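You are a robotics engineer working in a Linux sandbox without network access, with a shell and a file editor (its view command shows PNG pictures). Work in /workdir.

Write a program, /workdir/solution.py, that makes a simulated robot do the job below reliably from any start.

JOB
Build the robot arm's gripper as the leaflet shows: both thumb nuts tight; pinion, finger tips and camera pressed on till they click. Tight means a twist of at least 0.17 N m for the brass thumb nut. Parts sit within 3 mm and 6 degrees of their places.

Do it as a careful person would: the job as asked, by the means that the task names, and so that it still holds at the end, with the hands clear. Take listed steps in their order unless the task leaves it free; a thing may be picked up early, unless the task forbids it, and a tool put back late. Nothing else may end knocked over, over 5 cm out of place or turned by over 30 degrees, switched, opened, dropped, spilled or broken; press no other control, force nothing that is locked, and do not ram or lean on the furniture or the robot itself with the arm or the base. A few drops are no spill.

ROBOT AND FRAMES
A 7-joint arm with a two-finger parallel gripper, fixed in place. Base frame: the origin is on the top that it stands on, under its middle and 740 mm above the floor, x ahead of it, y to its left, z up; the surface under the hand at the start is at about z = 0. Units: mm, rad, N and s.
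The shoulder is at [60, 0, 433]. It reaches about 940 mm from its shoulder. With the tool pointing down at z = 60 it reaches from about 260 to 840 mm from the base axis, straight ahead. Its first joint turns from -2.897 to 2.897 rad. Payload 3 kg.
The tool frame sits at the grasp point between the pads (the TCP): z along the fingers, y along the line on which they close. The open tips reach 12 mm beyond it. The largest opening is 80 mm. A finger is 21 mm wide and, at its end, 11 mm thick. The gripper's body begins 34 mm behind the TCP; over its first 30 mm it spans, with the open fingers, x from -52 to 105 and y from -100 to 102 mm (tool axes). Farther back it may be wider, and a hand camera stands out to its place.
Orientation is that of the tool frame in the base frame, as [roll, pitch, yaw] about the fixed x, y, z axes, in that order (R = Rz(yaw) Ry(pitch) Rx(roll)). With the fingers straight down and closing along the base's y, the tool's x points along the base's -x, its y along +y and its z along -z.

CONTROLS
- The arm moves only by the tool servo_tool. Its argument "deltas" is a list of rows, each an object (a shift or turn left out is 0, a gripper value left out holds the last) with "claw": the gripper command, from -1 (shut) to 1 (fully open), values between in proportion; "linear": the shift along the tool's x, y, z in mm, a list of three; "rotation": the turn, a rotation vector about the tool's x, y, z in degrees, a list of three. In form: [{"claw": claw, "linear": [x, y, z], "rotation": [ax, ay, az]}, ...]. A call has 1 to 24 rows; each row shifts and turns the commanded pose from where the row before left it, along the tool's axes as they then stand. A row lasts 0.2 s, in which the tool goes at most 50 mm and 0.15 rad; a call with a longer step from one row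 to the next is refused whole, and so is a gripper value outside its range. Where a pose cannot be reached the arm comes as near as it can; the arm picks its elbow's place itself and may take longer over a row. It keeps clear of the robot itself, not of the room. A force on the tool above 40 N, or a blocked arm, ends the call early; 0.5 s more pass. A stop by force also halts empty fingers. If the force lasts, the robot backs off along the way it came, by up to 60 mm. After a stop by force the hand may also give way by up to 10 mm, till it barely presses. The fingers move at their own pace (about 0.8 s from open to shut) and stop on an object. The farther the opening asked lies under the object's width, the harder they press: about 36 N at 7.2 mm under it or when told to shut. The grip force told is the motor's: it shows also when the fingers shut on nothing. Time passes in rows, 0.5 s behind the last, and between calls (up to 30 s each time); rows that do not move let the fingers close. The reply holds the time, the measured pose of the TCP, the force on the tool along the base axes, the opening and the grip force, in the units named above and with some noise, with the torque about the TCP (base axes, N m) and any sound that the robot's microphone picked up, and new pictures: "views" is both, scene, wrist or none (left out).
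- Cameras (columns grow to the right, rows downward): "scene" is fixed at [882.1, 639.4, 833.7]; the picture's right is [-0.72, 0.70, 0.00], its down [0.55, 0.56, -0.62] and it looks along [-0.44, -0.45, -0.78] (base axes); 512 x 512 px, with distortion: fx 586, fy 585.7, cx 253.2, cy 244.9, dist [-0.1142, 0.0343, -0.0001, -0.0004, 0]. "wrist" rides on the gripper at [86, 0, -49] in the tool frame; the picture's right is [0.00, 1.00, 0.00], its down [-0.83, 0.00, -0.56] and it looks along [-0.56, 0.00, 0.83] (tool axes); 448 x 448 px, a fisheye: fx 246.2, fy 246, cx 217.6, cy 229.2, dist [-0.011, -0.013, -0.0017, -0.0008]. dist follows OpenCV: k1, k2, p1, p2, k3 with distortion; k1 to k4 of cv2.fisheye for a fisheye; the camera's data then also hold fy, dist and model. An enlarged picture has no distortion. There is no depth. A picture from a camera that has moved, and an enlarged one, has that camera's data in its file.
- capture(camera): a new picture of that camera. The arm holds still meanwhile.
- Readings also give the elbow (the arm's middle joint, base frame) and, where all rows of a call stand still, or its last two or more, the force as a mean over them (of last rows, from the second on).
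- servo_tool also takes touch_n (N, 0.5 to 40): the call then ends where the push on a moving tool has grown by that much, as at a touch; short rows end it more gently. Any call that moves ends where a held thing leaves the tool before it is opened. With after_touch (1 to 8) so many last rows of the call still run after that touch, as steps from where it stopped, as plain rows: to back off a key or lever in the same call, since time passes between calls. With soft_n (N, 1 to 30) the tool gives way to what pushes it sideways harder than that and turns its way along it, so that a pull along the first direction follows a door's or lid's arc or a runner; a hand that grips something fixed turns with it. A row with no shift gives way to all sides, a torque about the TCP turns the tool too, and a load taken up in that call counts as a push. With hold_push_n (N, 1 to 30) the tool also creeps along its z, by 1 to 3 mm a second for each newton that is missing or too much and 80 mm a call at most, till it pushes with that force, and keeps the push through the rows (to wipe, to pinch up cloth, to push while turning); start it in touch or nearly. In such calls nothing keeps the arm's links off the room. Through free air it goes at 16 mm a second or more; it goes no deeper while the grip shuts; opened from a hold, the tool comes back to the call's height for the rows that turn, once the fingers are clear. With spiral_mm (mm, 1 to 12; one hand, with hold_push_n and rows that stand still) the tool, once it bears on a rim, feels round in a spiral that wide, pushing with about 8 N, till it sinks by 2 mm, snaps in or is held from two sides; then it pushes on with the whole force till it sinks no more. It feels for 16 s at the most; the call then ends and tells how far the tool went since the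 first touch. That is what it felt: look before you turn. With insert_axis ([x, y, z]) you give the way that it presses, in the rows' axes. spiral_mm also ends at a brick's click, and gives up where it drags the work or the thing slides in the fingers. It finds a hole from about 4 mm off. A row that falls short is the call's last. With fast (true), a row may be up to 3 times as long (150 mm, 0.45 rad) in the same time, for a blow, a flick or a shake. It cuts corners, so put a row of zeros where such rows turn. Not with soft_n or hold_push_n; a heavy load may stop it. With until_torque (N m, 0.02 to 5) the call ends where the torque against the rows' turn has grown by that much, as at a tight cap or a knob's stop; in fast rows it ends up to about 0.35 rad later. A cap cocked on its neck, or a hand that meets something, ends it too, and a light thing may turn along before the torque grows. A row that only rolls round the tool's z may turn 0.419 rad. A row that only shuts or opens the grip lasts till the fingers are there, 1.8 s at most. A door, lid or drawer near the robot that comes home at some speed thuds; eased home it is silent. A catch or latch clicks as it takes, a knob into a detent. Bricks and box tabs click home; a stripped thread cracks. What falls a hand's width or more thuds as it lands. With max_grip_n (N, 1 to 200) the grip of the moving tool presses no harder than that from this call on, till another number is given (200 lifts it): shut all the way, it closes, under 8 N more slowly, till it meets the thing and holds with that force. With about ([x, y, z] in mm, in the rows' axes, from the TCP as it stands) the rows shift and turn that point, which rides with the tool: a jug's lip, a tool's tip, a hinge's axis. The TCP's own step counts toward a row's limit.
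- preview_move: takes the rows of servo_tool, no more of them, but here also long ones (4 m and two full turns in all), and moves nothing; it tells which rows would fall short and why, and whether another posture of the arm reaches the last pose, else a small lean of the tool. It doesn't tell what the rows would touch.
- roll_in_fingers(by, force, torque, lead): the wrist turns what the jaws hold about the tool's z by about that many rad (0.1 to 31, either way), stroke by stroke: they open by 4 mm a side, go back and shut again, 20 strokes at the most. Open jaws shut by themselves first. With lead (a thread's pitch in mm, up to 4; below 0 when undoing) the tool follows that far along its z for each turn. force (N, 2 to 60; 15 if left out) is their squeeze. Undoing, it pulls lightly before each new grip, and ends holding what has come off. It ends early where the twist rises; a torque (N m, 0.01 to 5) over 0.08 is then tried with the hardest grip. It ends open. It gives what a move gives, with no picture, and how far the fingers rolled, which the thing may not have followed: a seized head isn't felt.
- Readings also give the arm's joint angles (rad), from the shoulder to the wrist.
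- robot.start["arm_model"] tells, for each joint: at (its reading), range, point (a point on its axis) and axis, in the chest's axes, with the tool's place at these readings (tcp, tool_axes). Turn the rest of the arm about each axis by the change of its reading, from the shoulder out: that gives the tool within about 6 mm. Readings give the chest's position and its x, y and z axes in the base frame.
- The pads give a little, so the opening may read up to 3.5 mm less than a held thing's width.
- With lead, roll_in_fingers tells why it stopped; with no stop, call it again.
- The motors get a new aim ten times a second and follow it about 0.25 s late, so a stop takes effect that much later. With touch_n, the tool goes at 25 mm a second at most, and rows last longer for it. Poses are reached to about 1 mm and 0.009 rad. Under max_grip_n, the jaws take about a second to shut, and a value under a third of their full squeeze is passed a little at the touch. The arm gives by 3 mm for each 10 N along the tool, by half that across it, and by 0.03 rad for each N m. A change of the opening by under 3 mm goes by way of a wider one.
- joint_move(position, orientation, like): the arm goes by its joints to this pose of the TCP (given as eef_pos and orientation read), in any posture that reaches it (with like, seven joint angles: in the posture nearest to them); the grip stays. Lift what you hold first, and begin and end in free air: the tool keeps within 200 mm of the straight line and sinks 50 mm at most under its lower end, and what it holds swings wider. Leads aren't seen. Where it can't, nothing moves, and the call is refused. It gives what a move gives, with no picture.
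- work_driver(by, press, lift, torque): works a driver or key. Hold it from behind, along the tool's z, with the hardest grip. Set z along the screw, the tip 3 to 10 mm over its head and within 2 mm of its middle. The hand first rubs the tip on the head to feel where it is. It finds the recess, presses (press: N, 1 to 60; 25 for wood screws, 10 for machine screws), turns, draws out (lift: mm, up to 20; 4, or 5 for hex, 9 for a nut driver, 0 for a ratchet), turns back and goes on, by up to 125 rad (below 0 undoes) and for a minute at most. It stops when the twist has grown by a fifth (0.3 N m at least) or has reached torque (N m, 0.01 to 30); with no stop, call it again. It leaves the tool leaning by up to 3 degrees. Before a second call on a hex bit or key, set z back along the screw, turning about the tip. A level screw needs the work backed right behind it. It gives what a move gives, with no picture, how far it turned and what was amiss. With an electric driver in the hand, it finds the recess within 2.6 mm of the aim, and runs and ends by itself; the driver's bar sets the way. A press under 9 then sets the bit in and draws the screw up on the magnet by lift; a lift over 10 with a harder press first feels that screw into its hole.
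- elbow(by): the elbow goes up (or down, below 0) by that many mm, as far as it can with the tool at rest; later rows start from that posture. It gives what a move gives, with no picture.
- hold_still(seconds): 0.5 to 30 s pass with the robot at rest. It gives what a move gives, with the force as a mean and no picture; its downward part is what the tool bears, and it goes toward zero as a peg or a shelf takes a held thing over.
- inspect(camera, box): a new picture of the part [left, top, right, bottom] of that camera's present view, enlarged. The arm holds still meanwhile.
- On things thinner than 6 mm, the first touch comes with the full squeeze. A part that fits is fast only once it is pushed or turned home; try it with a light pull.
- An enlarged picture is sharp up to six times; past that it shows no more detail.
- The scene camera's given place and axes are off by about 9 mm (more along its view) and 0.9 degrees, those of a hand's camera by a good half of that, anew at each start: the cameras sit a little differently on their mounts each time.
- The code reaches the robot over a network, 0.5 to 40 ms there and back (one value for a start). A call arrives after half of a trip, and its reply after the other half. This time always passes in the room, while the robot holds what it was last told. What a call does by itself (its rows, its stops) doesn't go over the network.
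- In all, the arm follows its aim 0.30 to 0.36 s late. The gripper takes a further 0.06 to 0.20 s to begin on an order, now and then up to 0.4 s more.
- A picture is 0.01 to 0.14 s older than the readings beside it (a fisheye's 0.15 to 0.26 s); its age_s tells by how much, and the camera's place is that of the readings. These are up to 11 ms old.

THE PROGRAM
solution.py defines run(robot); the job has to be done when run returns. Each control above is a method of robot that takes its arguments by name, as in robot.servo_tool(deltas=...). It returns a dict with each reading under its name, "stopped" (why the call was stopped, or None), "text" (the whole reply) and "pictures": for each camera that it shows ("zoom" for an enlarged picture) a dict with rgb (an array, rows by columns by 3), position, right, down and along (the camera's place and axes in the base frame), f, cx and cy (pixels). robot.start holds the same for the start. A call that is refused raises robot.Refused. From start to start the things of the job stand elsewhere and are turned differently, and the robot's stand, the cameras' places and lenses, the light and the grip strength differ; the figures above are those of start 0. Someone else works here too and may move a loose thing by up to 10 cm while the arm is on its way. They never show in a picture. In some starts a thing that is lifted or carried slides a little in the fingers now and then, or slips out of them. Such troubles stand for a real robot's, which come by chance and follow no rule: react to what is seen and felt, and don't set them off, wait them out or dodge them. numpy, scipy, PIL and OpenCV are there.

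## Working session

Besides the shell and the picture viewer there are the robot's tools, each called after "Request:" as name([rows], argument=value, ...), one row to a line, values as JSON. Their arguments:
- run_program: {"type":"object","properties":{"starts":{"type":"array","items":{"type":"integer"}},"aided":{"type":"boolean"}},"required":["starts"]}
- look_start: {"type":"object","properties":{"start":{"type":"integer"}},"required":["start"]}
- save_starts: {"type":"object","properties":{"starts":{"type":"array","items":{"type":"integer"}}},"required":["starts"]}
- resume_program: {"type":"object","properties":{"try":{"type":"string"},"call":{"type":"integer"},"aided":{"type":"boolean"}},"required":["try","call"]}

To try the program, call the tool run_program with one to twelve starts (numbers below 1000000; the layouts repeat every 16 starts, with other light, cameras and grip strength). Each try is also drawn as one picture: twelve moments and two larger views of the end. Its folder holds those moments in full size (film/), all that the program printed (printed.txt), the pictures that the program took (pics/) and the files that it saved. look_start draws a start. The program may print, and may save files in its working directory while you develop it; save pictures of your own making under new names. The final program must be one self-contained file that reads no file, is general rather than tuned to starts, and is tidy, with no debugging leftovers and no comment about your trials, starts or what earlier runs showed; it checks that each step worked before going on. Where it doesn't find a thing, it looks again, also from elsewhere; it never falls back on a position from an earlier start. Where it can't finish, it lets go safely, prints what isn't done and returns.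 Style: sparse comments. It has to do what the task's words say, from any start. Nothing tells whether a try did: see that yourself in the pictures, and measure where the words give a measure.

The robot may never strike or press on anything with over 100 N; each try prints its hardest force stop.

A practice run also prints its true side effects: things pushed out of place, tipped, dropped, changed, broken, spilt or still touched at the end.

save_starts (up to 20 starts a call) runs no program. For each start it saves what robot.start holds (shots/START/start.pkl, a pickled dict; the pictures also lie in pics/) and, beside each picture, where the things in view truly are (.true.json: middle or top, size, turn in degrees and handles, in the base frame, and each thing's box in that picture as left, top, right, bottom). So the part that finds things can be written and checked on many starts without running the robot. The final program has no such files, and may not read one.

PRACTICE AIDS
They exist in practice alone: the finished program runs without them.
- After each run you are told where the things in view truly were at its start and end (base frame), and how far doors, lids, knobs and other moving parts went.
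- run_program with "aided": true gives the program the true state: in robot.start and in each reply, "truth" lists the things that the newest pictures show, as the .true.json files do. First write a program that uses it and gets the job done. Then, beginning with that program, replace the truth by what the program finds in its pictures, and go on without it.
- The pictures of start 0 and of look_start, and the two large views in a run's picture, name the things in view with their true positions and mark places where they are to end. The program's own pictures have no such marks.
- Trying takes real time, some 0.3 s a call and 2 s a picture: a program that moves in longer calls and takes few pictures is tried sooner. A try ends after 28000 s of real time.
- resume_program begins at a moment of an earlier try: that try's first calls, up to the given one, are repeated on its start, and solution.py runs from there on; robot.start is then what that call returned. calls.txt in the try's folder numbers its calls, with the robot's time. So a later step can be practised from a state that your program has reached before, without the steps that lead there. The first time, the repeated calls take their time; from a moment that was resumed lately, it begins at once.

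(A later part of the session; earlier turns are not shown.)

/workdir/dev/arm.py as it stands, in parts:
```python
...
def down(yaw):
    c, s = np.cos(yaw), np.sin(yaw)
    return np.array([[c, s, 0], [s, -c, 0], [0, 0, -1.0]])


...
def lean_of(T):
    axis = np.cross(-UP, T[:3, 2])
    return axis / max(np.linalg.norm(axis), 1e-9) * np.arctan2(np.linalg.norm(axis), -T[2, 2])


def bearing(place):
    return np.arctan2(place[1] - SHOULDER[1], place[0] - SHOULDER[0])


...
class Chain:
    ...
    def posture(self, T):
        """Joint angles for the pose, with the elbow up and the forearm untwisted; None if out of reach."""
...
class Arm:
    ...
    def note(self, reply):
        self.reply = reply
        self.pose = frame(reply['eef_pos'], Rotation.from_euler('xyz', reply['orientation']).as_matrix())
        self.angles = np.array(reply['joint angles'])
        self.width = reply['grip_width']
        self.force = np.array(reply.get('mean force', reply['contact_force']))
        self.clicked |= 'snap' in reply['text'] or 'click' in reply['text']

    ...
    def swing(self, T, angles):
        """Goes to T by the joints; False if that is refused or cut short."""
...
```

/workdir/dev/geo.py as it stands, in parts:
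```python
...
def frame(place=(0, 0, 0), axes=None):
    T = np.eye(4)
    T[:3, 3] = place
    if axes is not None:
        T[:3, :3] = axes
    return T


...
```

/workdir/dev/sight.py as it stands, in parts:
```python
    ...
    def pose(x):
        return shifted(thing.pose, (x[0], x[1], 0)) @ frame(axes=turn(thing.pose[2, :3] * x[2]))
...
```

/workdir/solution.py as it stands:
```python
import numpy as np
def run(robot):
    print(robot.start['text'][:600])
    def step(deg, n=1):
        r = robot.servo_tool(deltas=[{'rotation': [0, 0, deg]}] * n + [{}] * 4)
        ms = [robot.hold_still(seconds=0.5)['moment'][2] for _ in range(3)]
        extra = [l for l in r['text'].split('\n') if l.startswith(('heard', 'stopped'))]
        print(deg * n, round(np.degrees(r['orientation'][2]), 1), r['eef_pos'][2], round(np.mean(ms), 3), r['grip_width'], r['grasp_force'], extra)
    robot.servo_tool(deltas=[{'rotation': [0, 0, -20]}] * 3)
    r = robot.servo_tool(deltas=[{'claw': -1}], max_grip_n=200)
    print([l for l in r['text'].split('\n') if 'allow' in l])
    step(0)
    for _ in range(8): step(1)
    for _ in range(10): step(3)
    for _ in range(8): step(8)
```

Request:
resume_program(try="019_start2", call=251, aided=true)

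```text
start 2: the program ran to its end; ended at 888 s after 110 calls; force stops 1, the hardest at 50 N; side effects: none; picture: runs/020_start2/film.png
truly, at the start (base frame, mm): black gripper servo middle [275.0, 6.0, 23.0], turned -16.0 degrees; blue toothed jaw middle [424.0, 48.0, 29.0], turned -73.0 degrees; blue toothed jaw middle [501.0, 116.0, 29.0], turned -42.0 degrees; grey bridge plate middle [548.0, 506.0, 8.0], turned 74.0 degrees; orange pinion middle [561.0, 226.0, 6.0], turned 172.0 degrees; red finger tip middle [552.0, 155.0, 12.0], turned 26.0 degrees; red finger tip middle [649.0, 411.0, 12.0], turned 97.0 degrees; brass thumb nut middle [625.0, 272.0, 7.0], turned -178.0 degrees; brass thumb nut middle [310.0, 318.0, 7.0], turned -21.0 degrees; green camera middle [581.0, 291.0, 14.0], turned -131.0 degrees
truly, at the end (base frame, mm): black gripper servo middle [459.0, 261.0, 30.0], turned 46.0 degrees; blue toothed jaw middle [446.0, 264.0, 63.0], turned 45.0 degrees; blue toothed jaw middle [459.0, 244.0, 63.0], turned -135.0 degrees; grey bridge plate middle [452.0, 255.0, 67.0], turned 46.0 degrees; red finger tip middle [552.0, 155.0, 12.0], turned 26.0 degrees; red finger tip middle [649.0, 411.0, 12.0], turned 97.0 degrees; brass thumb nut middle [485.0, 222.0, 71.0], turned 161.0 degrees; brass thumb nut middle [420.0, 287.0, 72.0], turned 149.0 degrees; green camera middle [581.0, 291.0, 14.0], turned -131.0 degrees; leaflet middle [223.0, 470.0, 133.0], turned 41.0 degrees
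time: 759.1
eef_pos: [439.4, 306.2, 81.5]
orientation: [3.119, 0.038, -2.993]
contact_force: [0.4, 0.0, 0.0]
mean force: [-0.04, -0.11, -0.09]
moment: [0.01, 0.02, 0.01]
grip_width: 0.0
grasp_force: 6.0
joint angles: [0.724, 0.593, -0.026, 2.381, 0.108, 0.124, 0.447]
elbow: [244.0, 162.2, 647.0]
chest position: [-0.1, -0.1, 433.1]
chest axes: [[1.0, 0.0, 0.0], [0.0, 1.0, 0.0], [0.0, 0.0, 1.0]]
stops so far: 1, the hardest at 50 N
fingers rolled: 0.0
strokes: 0
stopped: the jaws are shut, and hold nothing
["joints allow a turn about the tool's z of: [3.491, -4.014]"]
0 -111.7 80.9 -0.01 0.0 6.3 []
1 -112.2 81.1 0.007 0.0 6.6 []
1 -113.2 82.3 0.003 0.0 6.0 []
1 -114.2 82.2 0.01 0.0 6.2 []
1 -115.2 82.2 0.003 0.0 7.0 []
1 -116.2 82.1 0.007 0.0 6.5 []
1 -117.2 81.9 0.02 0.0 6.3 []
1 -118.2 81.9 -0.01 0.0 6.5 []
1 -119.2 82.1 0.01 0.0 7.0 []
3 -122.4 81.9 0.0 0.0 6.5 []
3 -125.5 81.8 -0.003 0.0 6.4 []
3 -128.3 81.7 0.007 0.0 6.3 []
3 -131.5 81.7 0.01 0.0 6.4 []
3 -134.6 81.5 -0.01 0.0 6.2 []
3 -137.3 81.4 -0.01 0.0 6.3 []
3 -140.4 81.5 0.0 0.0 6.5 []
3 -143.2 81.4 0.0 0.0 6.3 []
3 -146.4 82.3 0.007 0.0 6.4 []
3 -149.5 81.4 0.013 0.0 6.7 []
8 -157.6 82.4 -0.003 0.0 6.8 []
8 -165.3 82.3 -0.01 0.0 6.4 []
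8 -173.6 82.1 0.007 0.0 6.7 []
8 178.3 81.6 0.003 0.0 6.6 []
8 170.7 81.3 -0.01 0.0 6.5 []
8 162.5 81.5 0.017 0.0 6.3 []
8 154.5 81.5 0.01 0.0 6.2 []
8 146.5 81.5 -0.003 0.0 6.1 []
```

```bash
cd /workdir && ls runs/020_start2 runs/020_start2/film; sed -n '212,256p' runs/020_start2/calls.txt | tr '\n' ';'; echo; sed -n '212,256p' runs/019_start2/calls.txt | tr '\n' ';'; echo; sed -n '238,251p' runs/019_start2/spy.txt | sed -e 's/.*| time/time/; s/contact_force[^|]*|//' | cut -c1-330
```

```text
runs/020_start2:
calls.txt
film
film.png
printed.txt
solution.py

runs/020_start2/film:
00_0s.png
01_25s.png
02_51s.png
03_84s.png
04_106s.png
05_137s.png
06_170s.png
07_212s.png
08_266s.png
09_503s.png
10_753s.png
11_888s.png
212 280.7 s joint_move;213 282.2 s servo_tool;214 283.4 s servo_tool;215 284.7 s servo_tool;216 284.7 s inspect;217 286.5 s servo_tool;218 288.8 s servo_tool;219 343.2 s roll_in_fingers;220 389.1 s roll_in_fingers;221 442.8 s roll_in_fingers;222 503.2 s roll_in_fingers;223 572.9 s roll_in_fingers;224 574.0 s servo_tool;225 575.4 s servo_tool;226 576.4 s hold_still;227 576.5 s inspect;228 580.5 s joint_move;229 581.5 s hold_still;230 581.5 s inspect;231 583.2 s servo_tool;232 585.0 s joint_move;233 586.0 s hold_still;234 586.0 s inspect;235 587.4 s servo_tool;236 588.7 s servo_tool;237 590.1 s servo_tool;238 591.4 s servo_tool;239 592.4 s hold_still;240 592.4 s inspect;241 593.8 s servo_tool;242 595.1 s joint_move;243 596.6 s servo_tool;244 597.8 s servo_tool;245 597.8 s inspect;246 599.3 s servo_tool;247 601.5 s servo_tool;248 645.5 s roll_in_fingers;249 700.5 s roll_in_fingers;250 752.8 s roll_in_fingers;251 759.1 s roll_in_fingers;252 760.4 s servo_tool;253 761.3 s servo_tool;254 762.9 s servo_tool;255 763.9 s hold_still;256 764.9 s hold_still;
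212 279.0 s joint_move;213 280.5 s servo_tool;214 281.8 s servo_tool;215 283.0 s servo_tool;216 283.0 s inspect;217 284.8 s servo_tool;218 287.1 s servo_tool;219 341.5 s roll_in_fingers;220 387.6 s roll_in_fingers;221 442.2 s roll_in_fingers;222 504.1 s roll_in_fingers;223 573.9 s roll_in_fingers;224 575.0 s servo_tool;225 576.4 s servo_tool;226 577.4 s hold_still;227 577.4 s inspect;228 580.6 s joint_move;229 581.6 s hold_still;230 581.6 s inspect;231 583.3 s servo_tool;232 585.1 s joint_move;233 586.1 s hold_still;234 586.1 s inspect;235 587.5 s servo_tool;236 588.8 s servo_tool;237 590.2 s servo_tool;238 591.5 s servo_tool;239 592.5 s hold_still;240 592.5 s inspect;241 593.9 s servo_tool;242 595.4 s joint_move;243 596.8 s servo_tool;244 598.1 s servo_tool;245 598.1 s inspect;246 599.8 s servo_tool;247 602.0 s servo_tool;248 646.4 s roll_in_fingers;249 701.5 s roll_in_fingers;250 758.1 s roll_in_fingers;251 788.8 s roll_in_fingers;252 789.9 s servo_tool;253 791.4 s servo_tool;254 792.4 s hold_still;255 792.4 s inspect;256 795.4 s joint_move;
time: 591.5 | eef_pos: [310.1, 317.8, 14.9] | orientation: [3.142, -0.002, -0.928] |  mean force: [0.04, -0.12, 0.02] | moment: [0.02, -0.02, -0.01] | grip_width: 23.7 | grasp_force: 43.7 | joint angles: [0.908, 0.735, -0.003, 2.508, 0.002, -0.101, -1.307] | joints allow a turn about the tool's z of: [4.538, -3.316]
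time: 592.5 | eef_pos: [310.1, 317.8, 14.9] | orientation: [3.142, -0.002, -0.928] |  mean force: [0.04, -0.3, 0.08] | moment: [-0.02, 0.0, -0.02] | grip_width: 23.7 | grasp_force: 43.8 | joint angles: [0.908, 0.735, -0.003, 2.508, 0.002, -0.101, -1.307]
240 inspect {'camera': 'wrist', 'box': [130, 258, 275, 403]} rows=0 | 2.26 times; it has an f, cx and cy of its own
time: 593.9 | eef_pos: [312.1, 318.3, 54.4] | orientation: [3.142, -0.002, -0.928] |  moment: [0.02, 0.0, -0.01] | grip_width: 23.7 | grasp_force: 44.0 | joint angles: [0.904, 0.599, -0.003, 2.571, -0.009, -0.026, -1.304] | joints allow a turn about the tool's z of: [4.363, -3.316]
time: 595.4 | eef_pos: [420.0, 287.2, 117.7] | orientation: [-3.141, -0.002, -1.049] |  moment: [-0.01, 0.04, 0.03] | grip_width: 23.7 | grasp_force: 44.3 | joint angles: [0.658, 0.447, 0.01, 2.482, -0.028, 0.213, -1.398]
time: 596.8 | eef_pos: [419.7, 286.4, 95.0] | orientation: [-3.141, -0.002, -1.049] |  mean force: [-0.12, -0.09, -0.54] | moment: [-0.05, 0.03, 0.02] | grip_width: 23.7 | grasp_force: 44.1 | joint angles: [0.658, 0.515, 0.009, 2.461, -0.035, 0.166, -1.393] | joints allow a turn about the tool's z of: [4.363, -2.967]
time: 598.1 | eef_pos: [419.9, 287.6, 93.8] | orientation: [-3.141, -0.002, -1.049] |  mean force: [-0.23, -0.02, -0.46] | moment: [-0.02, -0.01, 0.03] | grip_width: 23.7 | grasp_force: 43.9 | joint angles: [0.66, 0.52, 0.009, 2.457, -0.035, 0.164, -1.391] | joints allow a turn about the tool's z of: [4.363, -2.967]
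245 inspect {'camera': 'wrist', 'box': [130, 258, 275, 403]} rows=0 | 2.26 times; it has an f, cx and cy of its own
time: 599.8 | eef_pos: [420.0, 287.2, 84.7] | orientation: [-3.141, 0.0, -1.049] |  moment: [0.04, 0.02, 0.0] | grip_width: 23.7 | grasp_force: 44.1 | joint angles: [0.656, 0.548, 0.009, 2.447, -0.038, 0.145, -1.389] | joints allow a turn about the tool's z of: [4.363, -2.967] | stopped in row 5: the force on the tool changed by
time: 602.0 | eef_pos: [420.0, 287.2, 84.6] | orientation: [-3.141, -0.002, -1.049] |  mean force: [-1.11, -3.23, 3.64] | moment: [0.03, 0.0, 0.0] | grip_width: 23.7 | grasp_force: 44.2 | joint angles: [0.658, 0.55, 0.009, 2.447, -0.038, 0.147, -1.389] | joints allow a turn about the tool's z of: [4.363, -2.967]
time: 646.4 | eef_pos: [420.0, 287.1, 83.0] | orientation: [-3.133, 0.002, 2.658] |  mean force: [0.04, 0.2, 0.33] | moment: [0.01, 0.0, 0.03] | grip_width: 38.6 | grasp_force: 0.1 | joint angles: [0.962, 0.574, -0.188, 2.414, 0.532, 0.195, 0.761] | fingers rolled: 12.008 | strokes: 5
time: 701.5 | eef_pos: [420.1, 287.0, 81.4] | orientation: [-3.129, -0.005, -3.069] |  mean force: [0.07, 0.0, -0.07] | moment: [0.0, -0.01, -0.01] | grip_width: 38.1 | grasp_force: 0.1 | joint angles: [0.771, 0.56, -0.063, 2.435, 0.164, 0.161, 0.482] | fingers rolled: 12.008 | strokes: 5
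time: 758.1 | eef_pos: [420.0, 287.3, 78.9] | orientation: [-3.126, -0.016, -2.517] |  mean force: [-0.2, 0.39, 0.1] | moment: [0.01, -0.02, 0.01] | grip_width: 37.4 | grasp_force: 0.1 | joint angles: [0.658, 0.565, 0.002, 2.429, -0.106, 0.162, 0.141] | fingers rolled: 12.008 | strokes: 6
time: 788.8 | eef_pos: [420.3, 286.3, 78.2] | orientation: [-3.133, 0.022, 1.937] |  mean force: [-0.18, 0.03, 0.04] | moment: [0.01, 0.01, -0.02] | grip_width: 37.5 | grasp_force: 0.1 | joint angles: [1.021, 0.599, -0.234, 2.4, 0.581, 0.209, 1.457] | fingers rolled: 4.887 | strokes: 4 | stopped: the twist at the wrist rose to t
```

View /workdir/runs/020_start2/film.png

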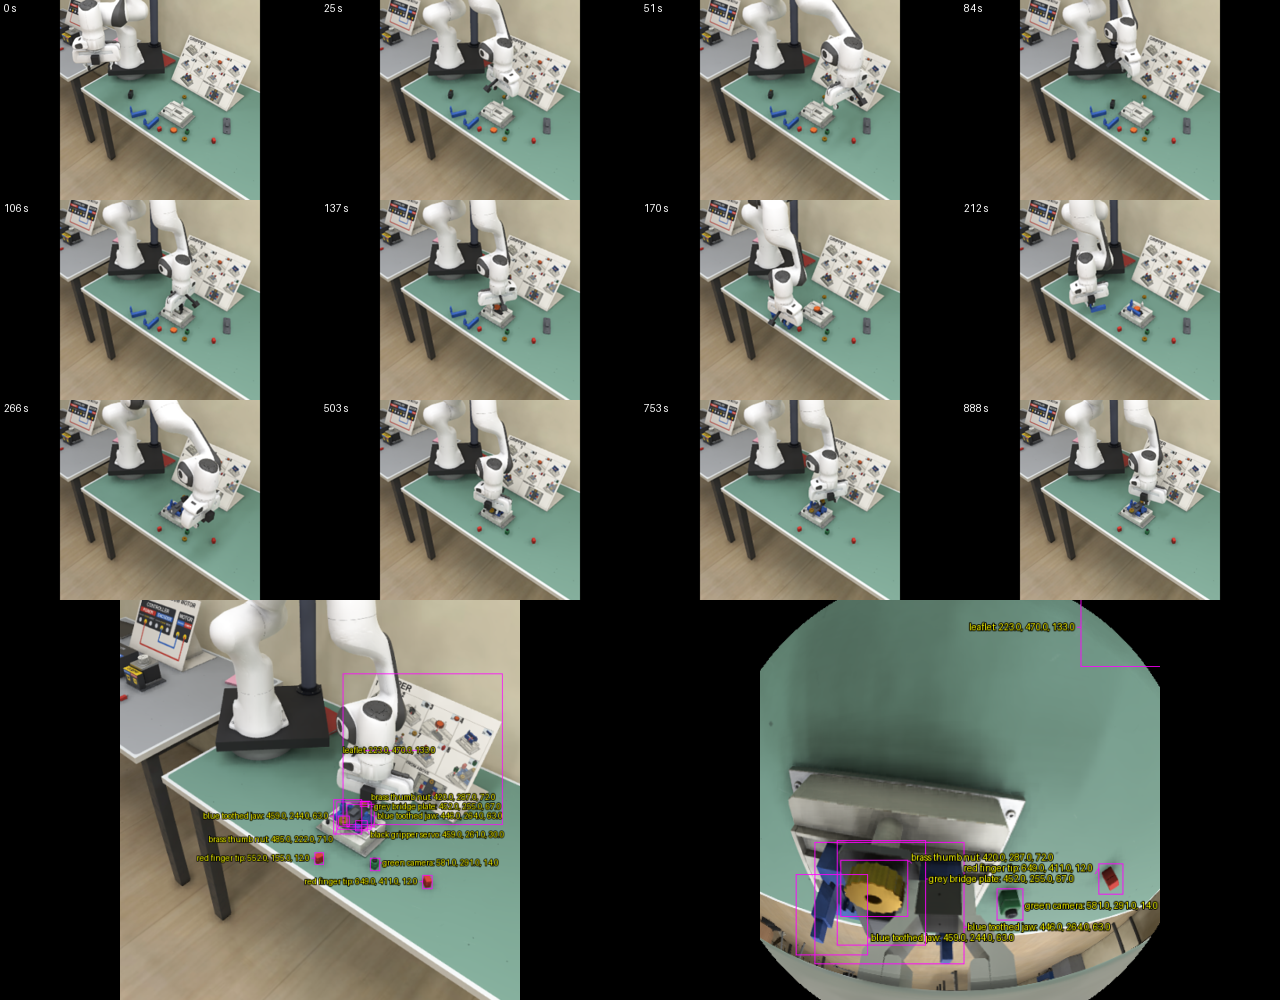

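```bash
cd /workdir && cat > dev/exp_roll.py <<'E'

np.set_printoptions(suppress=True, linewidth=200, precision=2)
def run(robot):
    arm = Arm(robot)
    for place in ((450, 94, 130), (500, 236, 130)):
        def at(w): return frame(place, down(w + np.pi + bearing(place)))
        def show(tag):
            print(tag, arm.reply['time'], (arm.pose[:3, 3] - place).round(1), lean_of(arm.pose)[:2].round(3), arm.angles, arm.reply['stopped'])
        for lo, hi, step, parts in ((-1.2, 1.2, 0.3, 1), (-1.2, 1.2, 0.3, 4), (-2.2, 2.2, 0.2, 4), (-0.4, 2.0, 0.2, 2)):
            T = at(-lo); q = arm.chain.posture(at(1.0)); q[6] = lo
            arm.swing(T, q); show(f'swing {lo}')
            for sign in (1, -1):
                for _ in range(parts):
                    n = round((hi - lo) / step / parts + 0.01)
                    arm.note(robot.servo_tool(deltas=[{'rotation': [0, 0, float(np.degrees(sign * (hi - lo) / parts / n))]}] * n)); show(f'  roll {sign}')
E
cat dev/geo.py dev/models.py dev/arm.py dev/exp_roll.py > solution.py
```

```text
(no output)
```

Request:
run_program(starts=[5], aided=true)

```text
start 5: the program ran to its end; ended at 92 s after 52 calls; force stops 0; side effects: none; picture: runs/021_start5/film.png
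truly, at the start (base frame, mm): black gripper servo middle [480.0, 297.0, 23.0], turned -89.0 degrees; blue toothed jaw middle [381.0, 258.0, 29.0], turned 139.0 degrees; blue toothed jaw middle [564.0, 278.0, 29.0], turned 14.0 degrees; grey bridge plate middle [144.0, 135.0, 8.0], turned -63.0 degrees; orange pinion middle [628.0, 133.0, 6.0], turned 75.0 degrees; red finger tip middle [237.0, 263.0, 12.0], turned 4.0 degrees; red finger tip middle [454.0, 212.0, 12.0], turned -34.0 degrees; brass thumb nut middle [329.0, 181.0, 7.0], turned 13.0 degrees; brass thumb nut middle [283.0, 241.0, 7.0], turned 122.0 degrees; green camera middle [288.0, -53.0, 14.0], turned 113.0 degrees
truly, at the end (base frame, mm): black gripper servo middle [480.0, 297.0, 23.0], turned -89.0 degrees; blue toothed jaw middle [381.0, 258.0, 29.0], turned 139.0 degrees; blue toothed jaw middle [564.0, 278.0, 29.0], turned 14.0 degrees; grey bridge plate middle [144.0, 135.0, 8.0], turned -63.0 degrees; orange pinion middle [628.0, 133.0, 6.0], turned 75.0 degrees; red finger tip middle [237.0, 263.0, 12.0], turned 4.0 degrees; red finger tip middle [454.0, 212.0, 12.0], turned -34.0 degrees; brass thumb nut middle [329.0, 181.0, 7.0], turned 13.0 degrees; brass thumb nut middle [283.0, 241.0, 7.0], turned 122.0 degrees; green camera middle [288.0, -53.0, 14.0], turned 113.0 degrees; leaflet middle [544.0, -160.0, 133.0], turned -173.0 degrees
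.2] [-0.  0.] [ 0.51  0.34 -0.18  2.67  0.4   0.16  0.5 ] None
  roll -1 46.6 [ 0.  -0.1  0.1] [ 0. -0.] [ 0.23  0.33  0.01  2.68 -0.    0.13 -0.4 ] None
swing -1.2 48.6 [ 0.3  0.  -0.2] [-0.  0.] [ 0.48  0.47  0.01  2.36 -0.02  0.31 -1.19] None
  roll 1 50.9 [ 0.2 -0.1 -0.5] [ 0.01 -0.  ] [ 0.99  0.53 -0.42  2.33  0.6   0.38  0.77] None
  roll -1 53.2 [-0.3  0.4 -0.3] [-0.01 -0.  ] [ 0.47  0.47  0.02  2.37 -0.04  0.31 -1.17] None
swing -1.2 54.1 [-0.3  0.3 -0.4] [-0.  0.] [ 0.47  0.47  0.02  2.37 -0.04  0.31 -1.17] None
  roll 1 55.2 [-0.3  0.2 -0.4] [-0.  0.] [ 0.61  0.47 -0.1   2.36  0.15  0.31 -0.7 ] None
  roll 1 56.4 [-0.2 -0.1 -0.5] [0. 0.] [ 0.73  0.48 -0.2   2.36  0.3   0.32 -0.22] None
  roll 1 57.5 [-0.1 -0.5 -0.2] [-0.  0.] [ 0.86  0.5  -0.31  2.35  0.43  0.35  0.29] None
  roll 1 58.6 [ 0.2 -0.2  0. ] [0. 0.] [ 1.    0.53 -0.43  2.33  0.59  0.39  0.78] None
  roll -1 59.8 [-0.2 -0.2 -0.2] [-0.  0.] [ 0.87  0.5  -0.31  2.35  0.44  0.35  0.29] None
  roll -1 60.9 [ 0.1 -0.1 -0.1] [0. 0.] [ 0.75  0.48 -0.21  2.35  0.31  0.33 -0.23] None
  roll -1 62.0 [-0.2 -0.5 -0.4] [-0.  0.] [ 0.61  0.47 -0.1   2.36  0.14  0.31 -0.7 ] None
  roll -1 63.2 [-0.3 -0.3  0.3] [ 0. -0.] [ 0.47  0.47  0.02  2.37 -0.03  0.3  -1.18] None
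swing -2.2 65.4 [-0.3 -0.2 -0.4] [ 0. -0.] [ 0.49  0.47  0.    2.37  0.    0.3  -2.21] None
  roll 1 67.3 [-0.2  0.1 -0.4] [0. 0.] [ 0.73  0.48 -0.2   2.36  0.3   0.32 -1.32] None
  roll 1 69.3 [0.8 0.1 0.4] [ 0. -0.] [ 0.96  0.52 -0.39  2.33  0.56  0.37 -0.4 ] None
  roll 1 71.2 [ 0.2  0.2 -0.2] [ 0.   -0.01] [ 1.18  0.59 -0.58  2.31  0.8   0.44  0.54] None
  roll 1 73.1 [-0.5  0.1 -0.1] [ 0. -0.] [ 1.35  0.67 -0.75  2.29  0.98  0.54  1.53] None
  roll -1 75.0 [-0.6 -0.1  0.1] [0. 0.] [ 1.19  0.59 -0.6   2.31  0.81  0.45  0.53] None
  roll -1 76.9 [-0.2  0.2 -0.2] [-0.  0.] [ 0.98  0.52 -0.41  2.33  0.57  0.38 -0.41] None
  roll -1 78.8 [0.  0.  0.3] [-0. -0.] [ 0.74  0.48 -0.2   2.36  0.29  0.33 -1.31] None
  roll -1 80.7 [ 0.   0.1 -0.2] [0. 0.] [ 0.48  0.47  0.01  2.37 -0.01  0.3  -2.2 ] None
swing -0.4 84.0 [-0.1  0.2 -0.3] [-0.  0.] [ 0.49  0.47 -0.    2.37 -0.    0.31 -0.4 ] None
  roll 1 86.0 [-0.1 -0.3  0.1] [0. 0.] [ 0.74  0.48 -0.21  2.36  0.31  0.33  0.57] None
  roll 1 87.8 [ 0.5  0.5 -0.1] [0. 0.] [ 0.99  0.53 -0.42  2.33  0.59  0.38  1.58] None
  roll -1 89.8 [0.1 0.7 0. ] [-0. -0.] [ 0.74  0.48 -0.2   2.36  0.28  0.33  0.59] None
  roll -1 91.7 [ 0.1  0.1 -0.1] [ 0. -0.] [ 0.47  0.47  0.02  2.37 -0.03  0.3  -0.39] None
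```

```bash
cd /workdir && head -30 runs/021*/printed.txt
```

```text
swing -1.2 3.5 [ 0.2  0.1 -0.3] [ 0. -0.] [ 0.23  0.33  0.01  2.68 -0.    0.13 -1.2 ] None
  roll 1 5.8 [-0.1 -0.4 -0.4] [ 0.   -0.01] [ 0.74  0.37 -0.36  2.64  0.7   0.2   0.68] None
  roll -1 8.1 [ 0.1 -0.1 -0.6] [ 0. -0.] [ 0.21  0.33  0.02  2.68 -0.03  0.13 -1.19] None
swing -1.2 9.0 [ 0.  -0.1 -0.7] [ 0. -0.] [ 0.21  0.33  0.02  2.68 -0.02  0.13 -1.18] None
  roll 1 10.1 [ 0.  -0.2  0.1] [ 0.01 -0.  ] [ 0.34  0.33 -0.06  2.68  0.17  0.14 -0.73] None
  roll 1 11.2 [ 0.   0.1 -0.1] [ 0.   -0.01] [ 0.47  0.33 -0.15  2.67  0.36  0.15 -0.26] None
  roll 1 12.3 [-0.3 -0.1 -0.1] [ 0. -0.] [ 0.6   0.35 -0.25  2.66  0.53  0.17  0.21] None
  roll 1 13.4 [0.2 0.3 0. ] [0. 0.] [ 0.77  0.37 -0.38  2.63  0.72  0.21  0.67] None
  roll -1 14.5 [ 0.  -0.4 -0.1] [-0.  0.] [ 0.63  0.35 -0.28  2.65  0.55  0.18  0.19] None
  roll -1 15.6 [ 0.   0.4 -0.4] [-0.01  0.  ] [ 0.5   0.34 -0.18  2.67  0.36  0.16 -0.27] None
  roll -1 16.8 [0.  0.  0.3] [-0.  0.] [ 0.35  0.33 -0.08  2.68  0.16  0.14 -0.72] None
  roll -1 18.0 [-0.1 -0.2  0.2] [0. 0.] [ 0.21  0.33  0.02  2.68 -0.05  0.14 -1.17] None
swing -2.2 20.2 [0.1 0.3 0. ] [-0.  0.] [ 0.2   0.33  0.02  2.68 -0.05  0.14 -2.17] None
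  roll 1 22.1 [ 0.2 -0.4  0. ] [ 0. -0.] [ 0.42  0.33 -0.12  2.67  0.29  0.14 -1.32] None
  roll 1 24.0 [0.4 0.2 0.2] [ 0. -0.] [ 0.69  0.36 -0.32  2.64  0.64  0.19 -0.47] None
  roll 1 26.1 [ 0.4 -0.2 -0.7] [ 0. -0.] [ 0.94  0.41 -0.52  2.61  0.89  0.26  0.45] None
  roll 1 28.0 [-0.1  0.1 -0.2] [-0. -0.] [ 1.15  0.48 -0.7   2.59  1.06  0.35  1.44] None
  roll -1 29.9 [0.  0.1 0. ] [-0. -0.] [ 0.95  0.41 -0.53  2.61  0.89  0.26  0.45] None
  roll -1 31.8 [ 0.1  0.1 -0.2] [-0. -0.] [ 0.69  0.36 -0.32  2.64  0.61  0.19 -0.46] None
  roll -1 33.7 [-0.1  0.   0.4] [ 0. -0.] [ 0.43  0.33 -0.13  2.67  0.3   0.14 -1.33] None
  roll -1 35.6 [-0.1 -0.1  0.2] [-0. -0.] [ 0.21  0.33  0.02  2.68 -0.04  0.14 -2.17] None
swing -0.4 38.9 [-0.1 -0.1 -0.1] [-0.  0.] [ 0.27  0.33 -0.02  2.68  0.03  0.14 -0.41] None
  roll 1 40.8 [-0.1 -0.1 -0.1] [ 0. -0.] [ 0.52  0.34 -0.19  2.67  0.42  0.15  0.49] None
  roll 1 42.7 [-0.3 -0.2 -0.5] [ 0. -0.] [ 0.78  0.38 -0.39  2.63  0.74  0.21  1.45] None
  roll -1 44.6 [-0.2 -0.1  0.2] [-0.  0.] [ 0.51  0.34 -0.18  2.67  0.4   0.16  0.5 ] None
  roll -1 46.6 [ 0.  -0.1  0.1] [ 0. -0.] [ 0.23  0.33  0.01  2.68 -0.    0.13 -0.4 ] None
swing -1.2 48.6 [ 0.3  0.  -0.2] [-0.  0.] [ 0.48  0.47  0.01  2.36 -0.02  0.31 -1.19] None
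  roll 1 50.9 [ 0.2 -0.1 -0.5] [ 0.01 -0.  ] [ 0.99  0.53 -0.42  2.33  0.6   0.38  0.77] None
  roll -1 53.2 [-0.3  0.4 -0.3] [-0.01 -0.  ] [ 0.47  0.47  0.02  2.37 -0.04  0.31 -1.17] None
swing -1.2 54.1 [-0.3  0.3 -0.4] [-0.  0.] [ 0.47  0.47  0.02  2.37 -0.04  0.31 -1.17] None
```

```bash
cd /workdir && cat > solution.py <<'E'
import numpy as np
from scipy.spatial.transform import Rotation
np.set_printoptions(suppress=True, linewidth=200, precision=2)
def run(robot):
    r = robot.start
    axis = np.array(r['eef_pos']); q0 = np.array(r['joint angles']); R0 = Rotation.from_euler('xyz', r['orientation'])
    def show(tag, r):
        extra = [l[:60] for l in r['text'].split('\n') if l.startswith(('heard', 'stopped', 'stops'))]
        print(tag, r['time'], (r['eef_pos'] - axis).round(1), np.round(r['joint angles'][6], 2), r['contact_force'], r['moment'][2], r['grip_width'], r['grasp_force'], extra)
    def back(z):
        robot.servo_tool(deltas=[{'claw': 30.5 / 40 - 1}])
        q = q0.copy(); q[6] = -1.8
        R = R0 * Rotation.from_rotvec([0, 0, q[6] - q0[6]])
        return robot.joint_move(position=[*axis[:2].tolist(), z], orientation=R.as_euler('xyz').tolist(), like=q.tolist())
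    z = axis[2]
    for k in range(16):
        if k:
            r = back(z)
            if k < 3: show('back', r)
        n = 24 if k else 8
        robot.servo_tool(deltas=[{'claw': -1}], max_grip_n=12)
        r = robot.servo_tool(deltas=[{'rotation': [0, 0, 8.5], 'linear': [0, 0, 8.5 / 360]}] * n, until_torque=0.08)
        show('turn', r)
        if r['stopped'] or 'stopped' in r['text']: break
        z -= n * 8.5 / 360
    print(r['text'][-300:])
    r = back(z)
    r = robot.servo_tool(deltas=[{'claw': -1}], max_grip_n=200)
    out = []
    for deg in [0] + [2] * 10 + [5] * 10 + [12] * 12:
        r = robot.servo_tool(deltas=[{'rotation': [0, 0, deg / 2]}] * 2)
        m = np.mean([r['moment'][2], robot.hold_still(seconds=0.5)['moment'][2]])
        out.append((deg, round(float(m), 2), *[l for l in r['text'].split('\n') if l.startswith(('heard', 'stopped'))], *[t['yaw'] for t in r.get('truth', []) if 'nut' in t['name'] and t['centre'][2] > 50]))
    print(out)
E
```

```text
(no output)
```

Request:
resume_program(try="019_start2", call=218, aided=true)

```text
start 2: the program ran to its end; ended at 387 s after 79 calls; force stops 2, the hardest at 44 N; side effects: none; picture: runs/022_start2/film.png
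truly, at the start (base frame, mm): black gripper servo middle [275.0, 6.0, 23.0], turned -16.0 degrees; blue toothed jaw middle [424.0, 48.0, 29.0], turned -73.0 degrees; blue toothed jaw middle [501.0, 116.0, 29.0], turned -42.0 degrees; grey bridge plate middle [548.0, 506.0, 8.0], turned 74.0 degrees; orange pinion middle [561.0, 226.0, 6.0], turned 172.0 degrees; red finger tip middle [552.0, 155.0, 12.0], turned 26.0 degrees; red finger tip middle [649.0, 411.0, 12.0], turned 97.0 degrees; brass thumb nut middle [625.0, 272.0, 7.0], turned -178.0 degrees; brass thumb nut middle [310.0, 318.0, 7.0], turned -21.0 degrees; green camera middle [581.0, 291.0, 14.0], turned -131.0 degrees
truly, at the end (base frame, mm): black gripper servo middle [459.0, 262.0, 30.0], turned 45.0 degrees; blue toothed jaw middle [445.0, 264.0, 63.0], turned 45.0 degrees; blue toothed jaw middle [459.0, 245.0, 63.0], turned -135.0 degrees; grey bridge plate middle [452.0, 255.0, 67.0], turned 45.0 degrees; orange pinion middle [452.0, 255.0, 52.0], turned -158.0 degrees; red finger tip middle [552.0, 155.0, 12.0], turned 26.0 degrees; red finger tip middle [649.0, 411.0, 12.0], turned 97.0 degrees; brass thumb nut middle [485.0, 222.0, 76.0], turned 174.0 degrees; brass thumb nut middle [310.0, 318.0, 7.0], turned -21.0 degrees; green camera middle [581.0, 291.0, 14.0], turned -131.0 degrees; leaflet middle [223.0, 470.0, 133.0], turned 41.0 degrees
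turn 292.5 [-0.3 -1.9 -0.3] 1.07 [-2.4, -3.7, 6.7] 0.03 23.5 15.1 []
back 298.9 [-0.2 -0.2  0. ] -1.76 [-0.3, 0.2, -0.6] 0.02 30.7 0.0 []
turn 305.8 [-1.4 -0.5 -1.2] 1.04 [-5.7, -1.6, 1.5] -0.02 23.9 8.3 []
back 309.6 [-0.9 -6.4 -8.6] 0.16 [0.6, -0.1, 1.1] -0.03 36.2 0.0 ['stops so far: 1, the hardest at 40 N', 'stopped: the force on the tool passed its limit at 40 N (the']
turn 316.5 [-5.  -3.6 -8.8] 2.07 [5.5, 2.2, -0.2] -0.06 23.9 9.6 ['stops so far: 1, the hardest at 40 N', 'stopped in row 17: the torque grew by the amount asked; the ']
)
joints allow a turn about the tool's z of: [0.0, -6.283]
chest position: [-0.2, 0.0, 433.1]
chest axes: [[1.0, 0.0004, 0.0], [-0.0004, 1.0, 0.0], [0.0, 0.0, 1.0]]
stops so far: 1, the hardest at 40 N
stopped in row 17: the torque grew by the amount asked; the commanded pose is now the measured one
[(0, -0.03, 174.0), (2, 0.01, 174.0), (2, 0.01, 174.0), (2, 0.0, 174.0), (2, -0.03, 174.0), (2, 0.01, 174.0), (2, 0.02, 174.0), (2, 0.02, 174.0), (2, 0.01, 174.0), (2, 0.01, 174.0), (2, -0.01, 174.0), (5, -0.01, 174.0), (5, 0.01, 174.0), (5, -0.01, 174.0), (5, -0.01, 174.0), (5, 0.01, 174.0), (5, -0.01, 174.0), (5, 0.0, 174.0), (5, -0.01, 174.0), (5, 0.0, 174.0), (5, 0.03, 174.0), (12, 0.03, 174.0), (12, 0.0, 174.0), (12, -0.0, 174.0), (12, 0.01, 174.0), (12, 0.0, 174.0), (12, -0.01, 174.0), (12, -0.01, 174.0), (12, 0.03, 174.0), (12, 0.0, 174.0), (12, 0.03, 174.0), (12, 0.01, 174.0), (12, 0.01, 174.0)]
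```

```bash
cd /workdir && cat > solution.py <<'E'
import numpy as np
from scipy.spatial.transform import Rotation
np.set_printoptions(suppress=True, linewidth=200, precision=2)
def run(robot):
    r = robot.start
    axis = np.array(r['eef_pos']); q0 = np.array(r['joint angles']); R0 = Rotation.from_euler('xyz', r['orientation'])
    def show(tag, r):
        extra = [l[:60] for l in r['text'].split('\n') if l.startswith(('heard', 'stopped', 'stops'))]
        print(tag, r['time'], (r['eef_pos'] - axis).round(1), np.round(r['joint angles'], 2)[[0, 4, 6]], r['contact_force'], r['moment'][2], r['grip_width'], r['grasp_force'], extra)
    def to(a, z):
        q = q0.copy(); q[6] = a
        R = R0 * Rotation.from_rotvec([0, 0, q[6] - q0[6]])
        return robot.joint_move(position=[*axis[:2].tolist(), z], orientation=R.as_euler('xyz').tolist(), like=q.tolist())
    z = axis[2]; a = q0[6]
    for k in range(11):
        if k:
            robot.servo_tool(deltas=[{'claw': 30.5 / 40 - 1}])
            r = to(-2.5, z); a = -2.5
            if k < 3: show('back', r)
        robot.servo_tool(deltas=[{'claw': -1}], max_grip_n=10)
        z -= (2.5 - a) / 2 / np.pi
        r = to(2.5, z)
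        show('turn', r)
        ms = [robot.hold_still(seconds=0.5)['moment'][2] for _ in range(3)]; print('     ', ms)
        if r['stopped'] or abs(np.mean(ms)) > 0.06: break
    robot.servo_tool(deltas=[{'claw': 30.5 / 40 - 1}])
    r = to(-2.0, z)
    r = robot.servo_tool(deltas=[{'claw': -1}], max_grip_n=200)
    out = []
    for deg in [0] + [2] * 10 + [5] * 10 + [12] * 10:
        r = robot.servo_tool(deltas=[{'rotation': [0, 0, deg / 2]}] * 2)
        m = np.mean([r['moment'][2], robot.hold_still(seconds=0.5)['moment'][2]])
        out.append((deg, round(float(m), 2), *[l for l in r['text'].split('\n') if l.startswith(('heard', 'stopped'))]))
    print(out)
E
```

```text
(no output)
```

Request:
resume_program(try="019_start2", call=218, aided=true)

```text
start 2: the program ran to its end; ended at 567 s after 140 calls; force stops 0; side effects: gr nut0 is still touched; picture: runs/023_start2/film.png
truly, at the start (base frame, mm): black gripper servo middle [275.0, 6.0, 23.0], turned -16.0 degrees; blue toothed jaw middle [424.0, 48.0, 29.0], turned -73.0 degrees; blue toothed jaw middle [501.0, 116.0, 29.0], turned -42.0 degrees; grey bridge plate middle [548.0, 506.0, 8.0], turned 74.0 degrees; orange pinion middle [561.0, 226.0, 6.0], turned 172.0 degrees; red finger tip middle [552.0, 155.0, 12.0], turned 26.0 degrees; red finger tip middle [649.0, 411.0, 12.0], turned 97.0 degrees; brass thumb nut middle [625.0, 272.0, 7.0], turned -178.0 degrees; brass thumb nut middle [310.0, 318.0, 7.0], turned -21.0 degrees; green camera middle [581.0, 291.0, 14.0], turned -131.0 degrees
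truly, at the end (base frame, mm): black gripper servo middle [459.0, 261.0, 30.0], turned 46.0 degrees; blue toothed jaw middle [446.0, 264.0, 63.0], turned 45.0 degrees; blue toothed jaw middle [459.0, 244.0, 63.0], turned -135.0 degrees; grey bridge plate middle [453.0, 255.0, 67.0], turned 45.0 degrees; red finger tip middle [552.0, 155.0, 12.0], turned 26.0 degrees; red finger tip middle [649.0, 411.0, 12.0], turned 97.0 degrees; brass thumb nut middle [485.0, 222.0, 71.0], turned 139.0 degrees; brass thumb nut middle [310.0, 318.0, 7.0], turned -21.0 degrees; green camera middle [581.0, 291.0, 14.0], turned -131.0 degrees; leaflet middle [223.0, 470.0, 133.0], turned 41.0 degrees
turn 293.5 [-2.2 -2.2 -0.9] [0.88 0.65 2.02] [-5.1, -6.3, 1.2] 0.03 23.7 11.2 []
      [0.01, 0.03, 0.05]
back 305.2 [-0.1 -0.2 -0.8] [ 0.52  0.03 -2.52] [0.8, -0.1, 0.0] -0.04 30.5 0.0 []
turn 313.7 [-1.1 -0.1 -2.2] [0.86 0.64 2.03] [-2.9, 1.2, 0.3] 0.0 24.1 8.4 []
      [0.05, -0.01, 0.03]
back 324.8 [-0.2 -0.1 -1.2] [ 0.51  0.03 -2.52] [-0.4, 0.8, 0.3] 0.02 31.0 0.1 []
turn 333.2 [-2.1 -2.2 -3.2] [0.86 0.65 2.02] [-6.3, -3.8, 0.1] 0.06 23.7 12.0 []
      [0.01, 0.05, 0.01]
turn 353.1 [-1.6 -1.3 -3.8] [0.86 0.64 2.03] [-5.5, -4.4, 1.3] 0.04 23.9 8.9 []
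      [-0.02, -0.02, 0.03]
turn 373.1 [-1.9 -1.6 -4.5] [0.87 0.66 2.02] [-5.7, -4.2, 1.9] -0.01 23.9 8.3 []
      [0.02, 0.03, 0.01]
turn 393.0 [-1.   0.  -5.2] [0.85 0.65 2.02] [-2.5, -0.6, -0.5] -0.01 23.9 8.3 []
      [-0.02, 0.0, 0.04]
turn 412.6 [-1.5 -0.6 -5.9] [0.85 0.66 2.02] [-3.3, -3.5, 0.3] -0.02 24.1 9.2 []
      [0.01, -0.04, -0.02]
turn 432.1 [-1.7 -1.  -7.1] [0.85 0.65 2.02] [-2.1, -3.1, -0.4] 0.0 23.9 9.8 []
      [0.0, 0.01, 0.0]
turn 452.1 [-1.1  0.1 -7.5] [0.85 0.64 2.02] [-2.9, -1.0, 0.0] 0.06 23.9 6.9 []
      [0.08, 0.03, 0.02]
turn 471.1 [-1.1 -0.5 -8.9] [0.84 0.64 2.02] [-3.7, -0.9, 0.4] 0.06 24.3 11.3 []
      [0.05, 0.04, 0.04]
turn 490.7 [-1.  0. -9.] [0.84 0.65 2.02] [-3.0, 0.1, -1.2] 0.01 24.7 9.4 []
      [0.05, 0.04, -0.01]
[(0, 0.0), (2, 0.22), (2, 0.19), (2, 0.28), (2, 0.25), (2, 0.32), (2, 0.39), (2, 0.33), (2, 0.34), (2, 0.39), (2, 0.27), (5, 0.21), (5, 0.17), (5, 0.15), (5, 0.02), (5, 0.25), (5, 0.43), (5, 0.28), (5, 0.21), (5, 0.15), (5, 0.07), (12, 0.34), (12, 0.1), (12, 0.14), (12, 0.28), (12, 0.08), (12, 0.43), (12, 0.24), (12, 0.12), (12, 0.33), (12, 0.1)]
```

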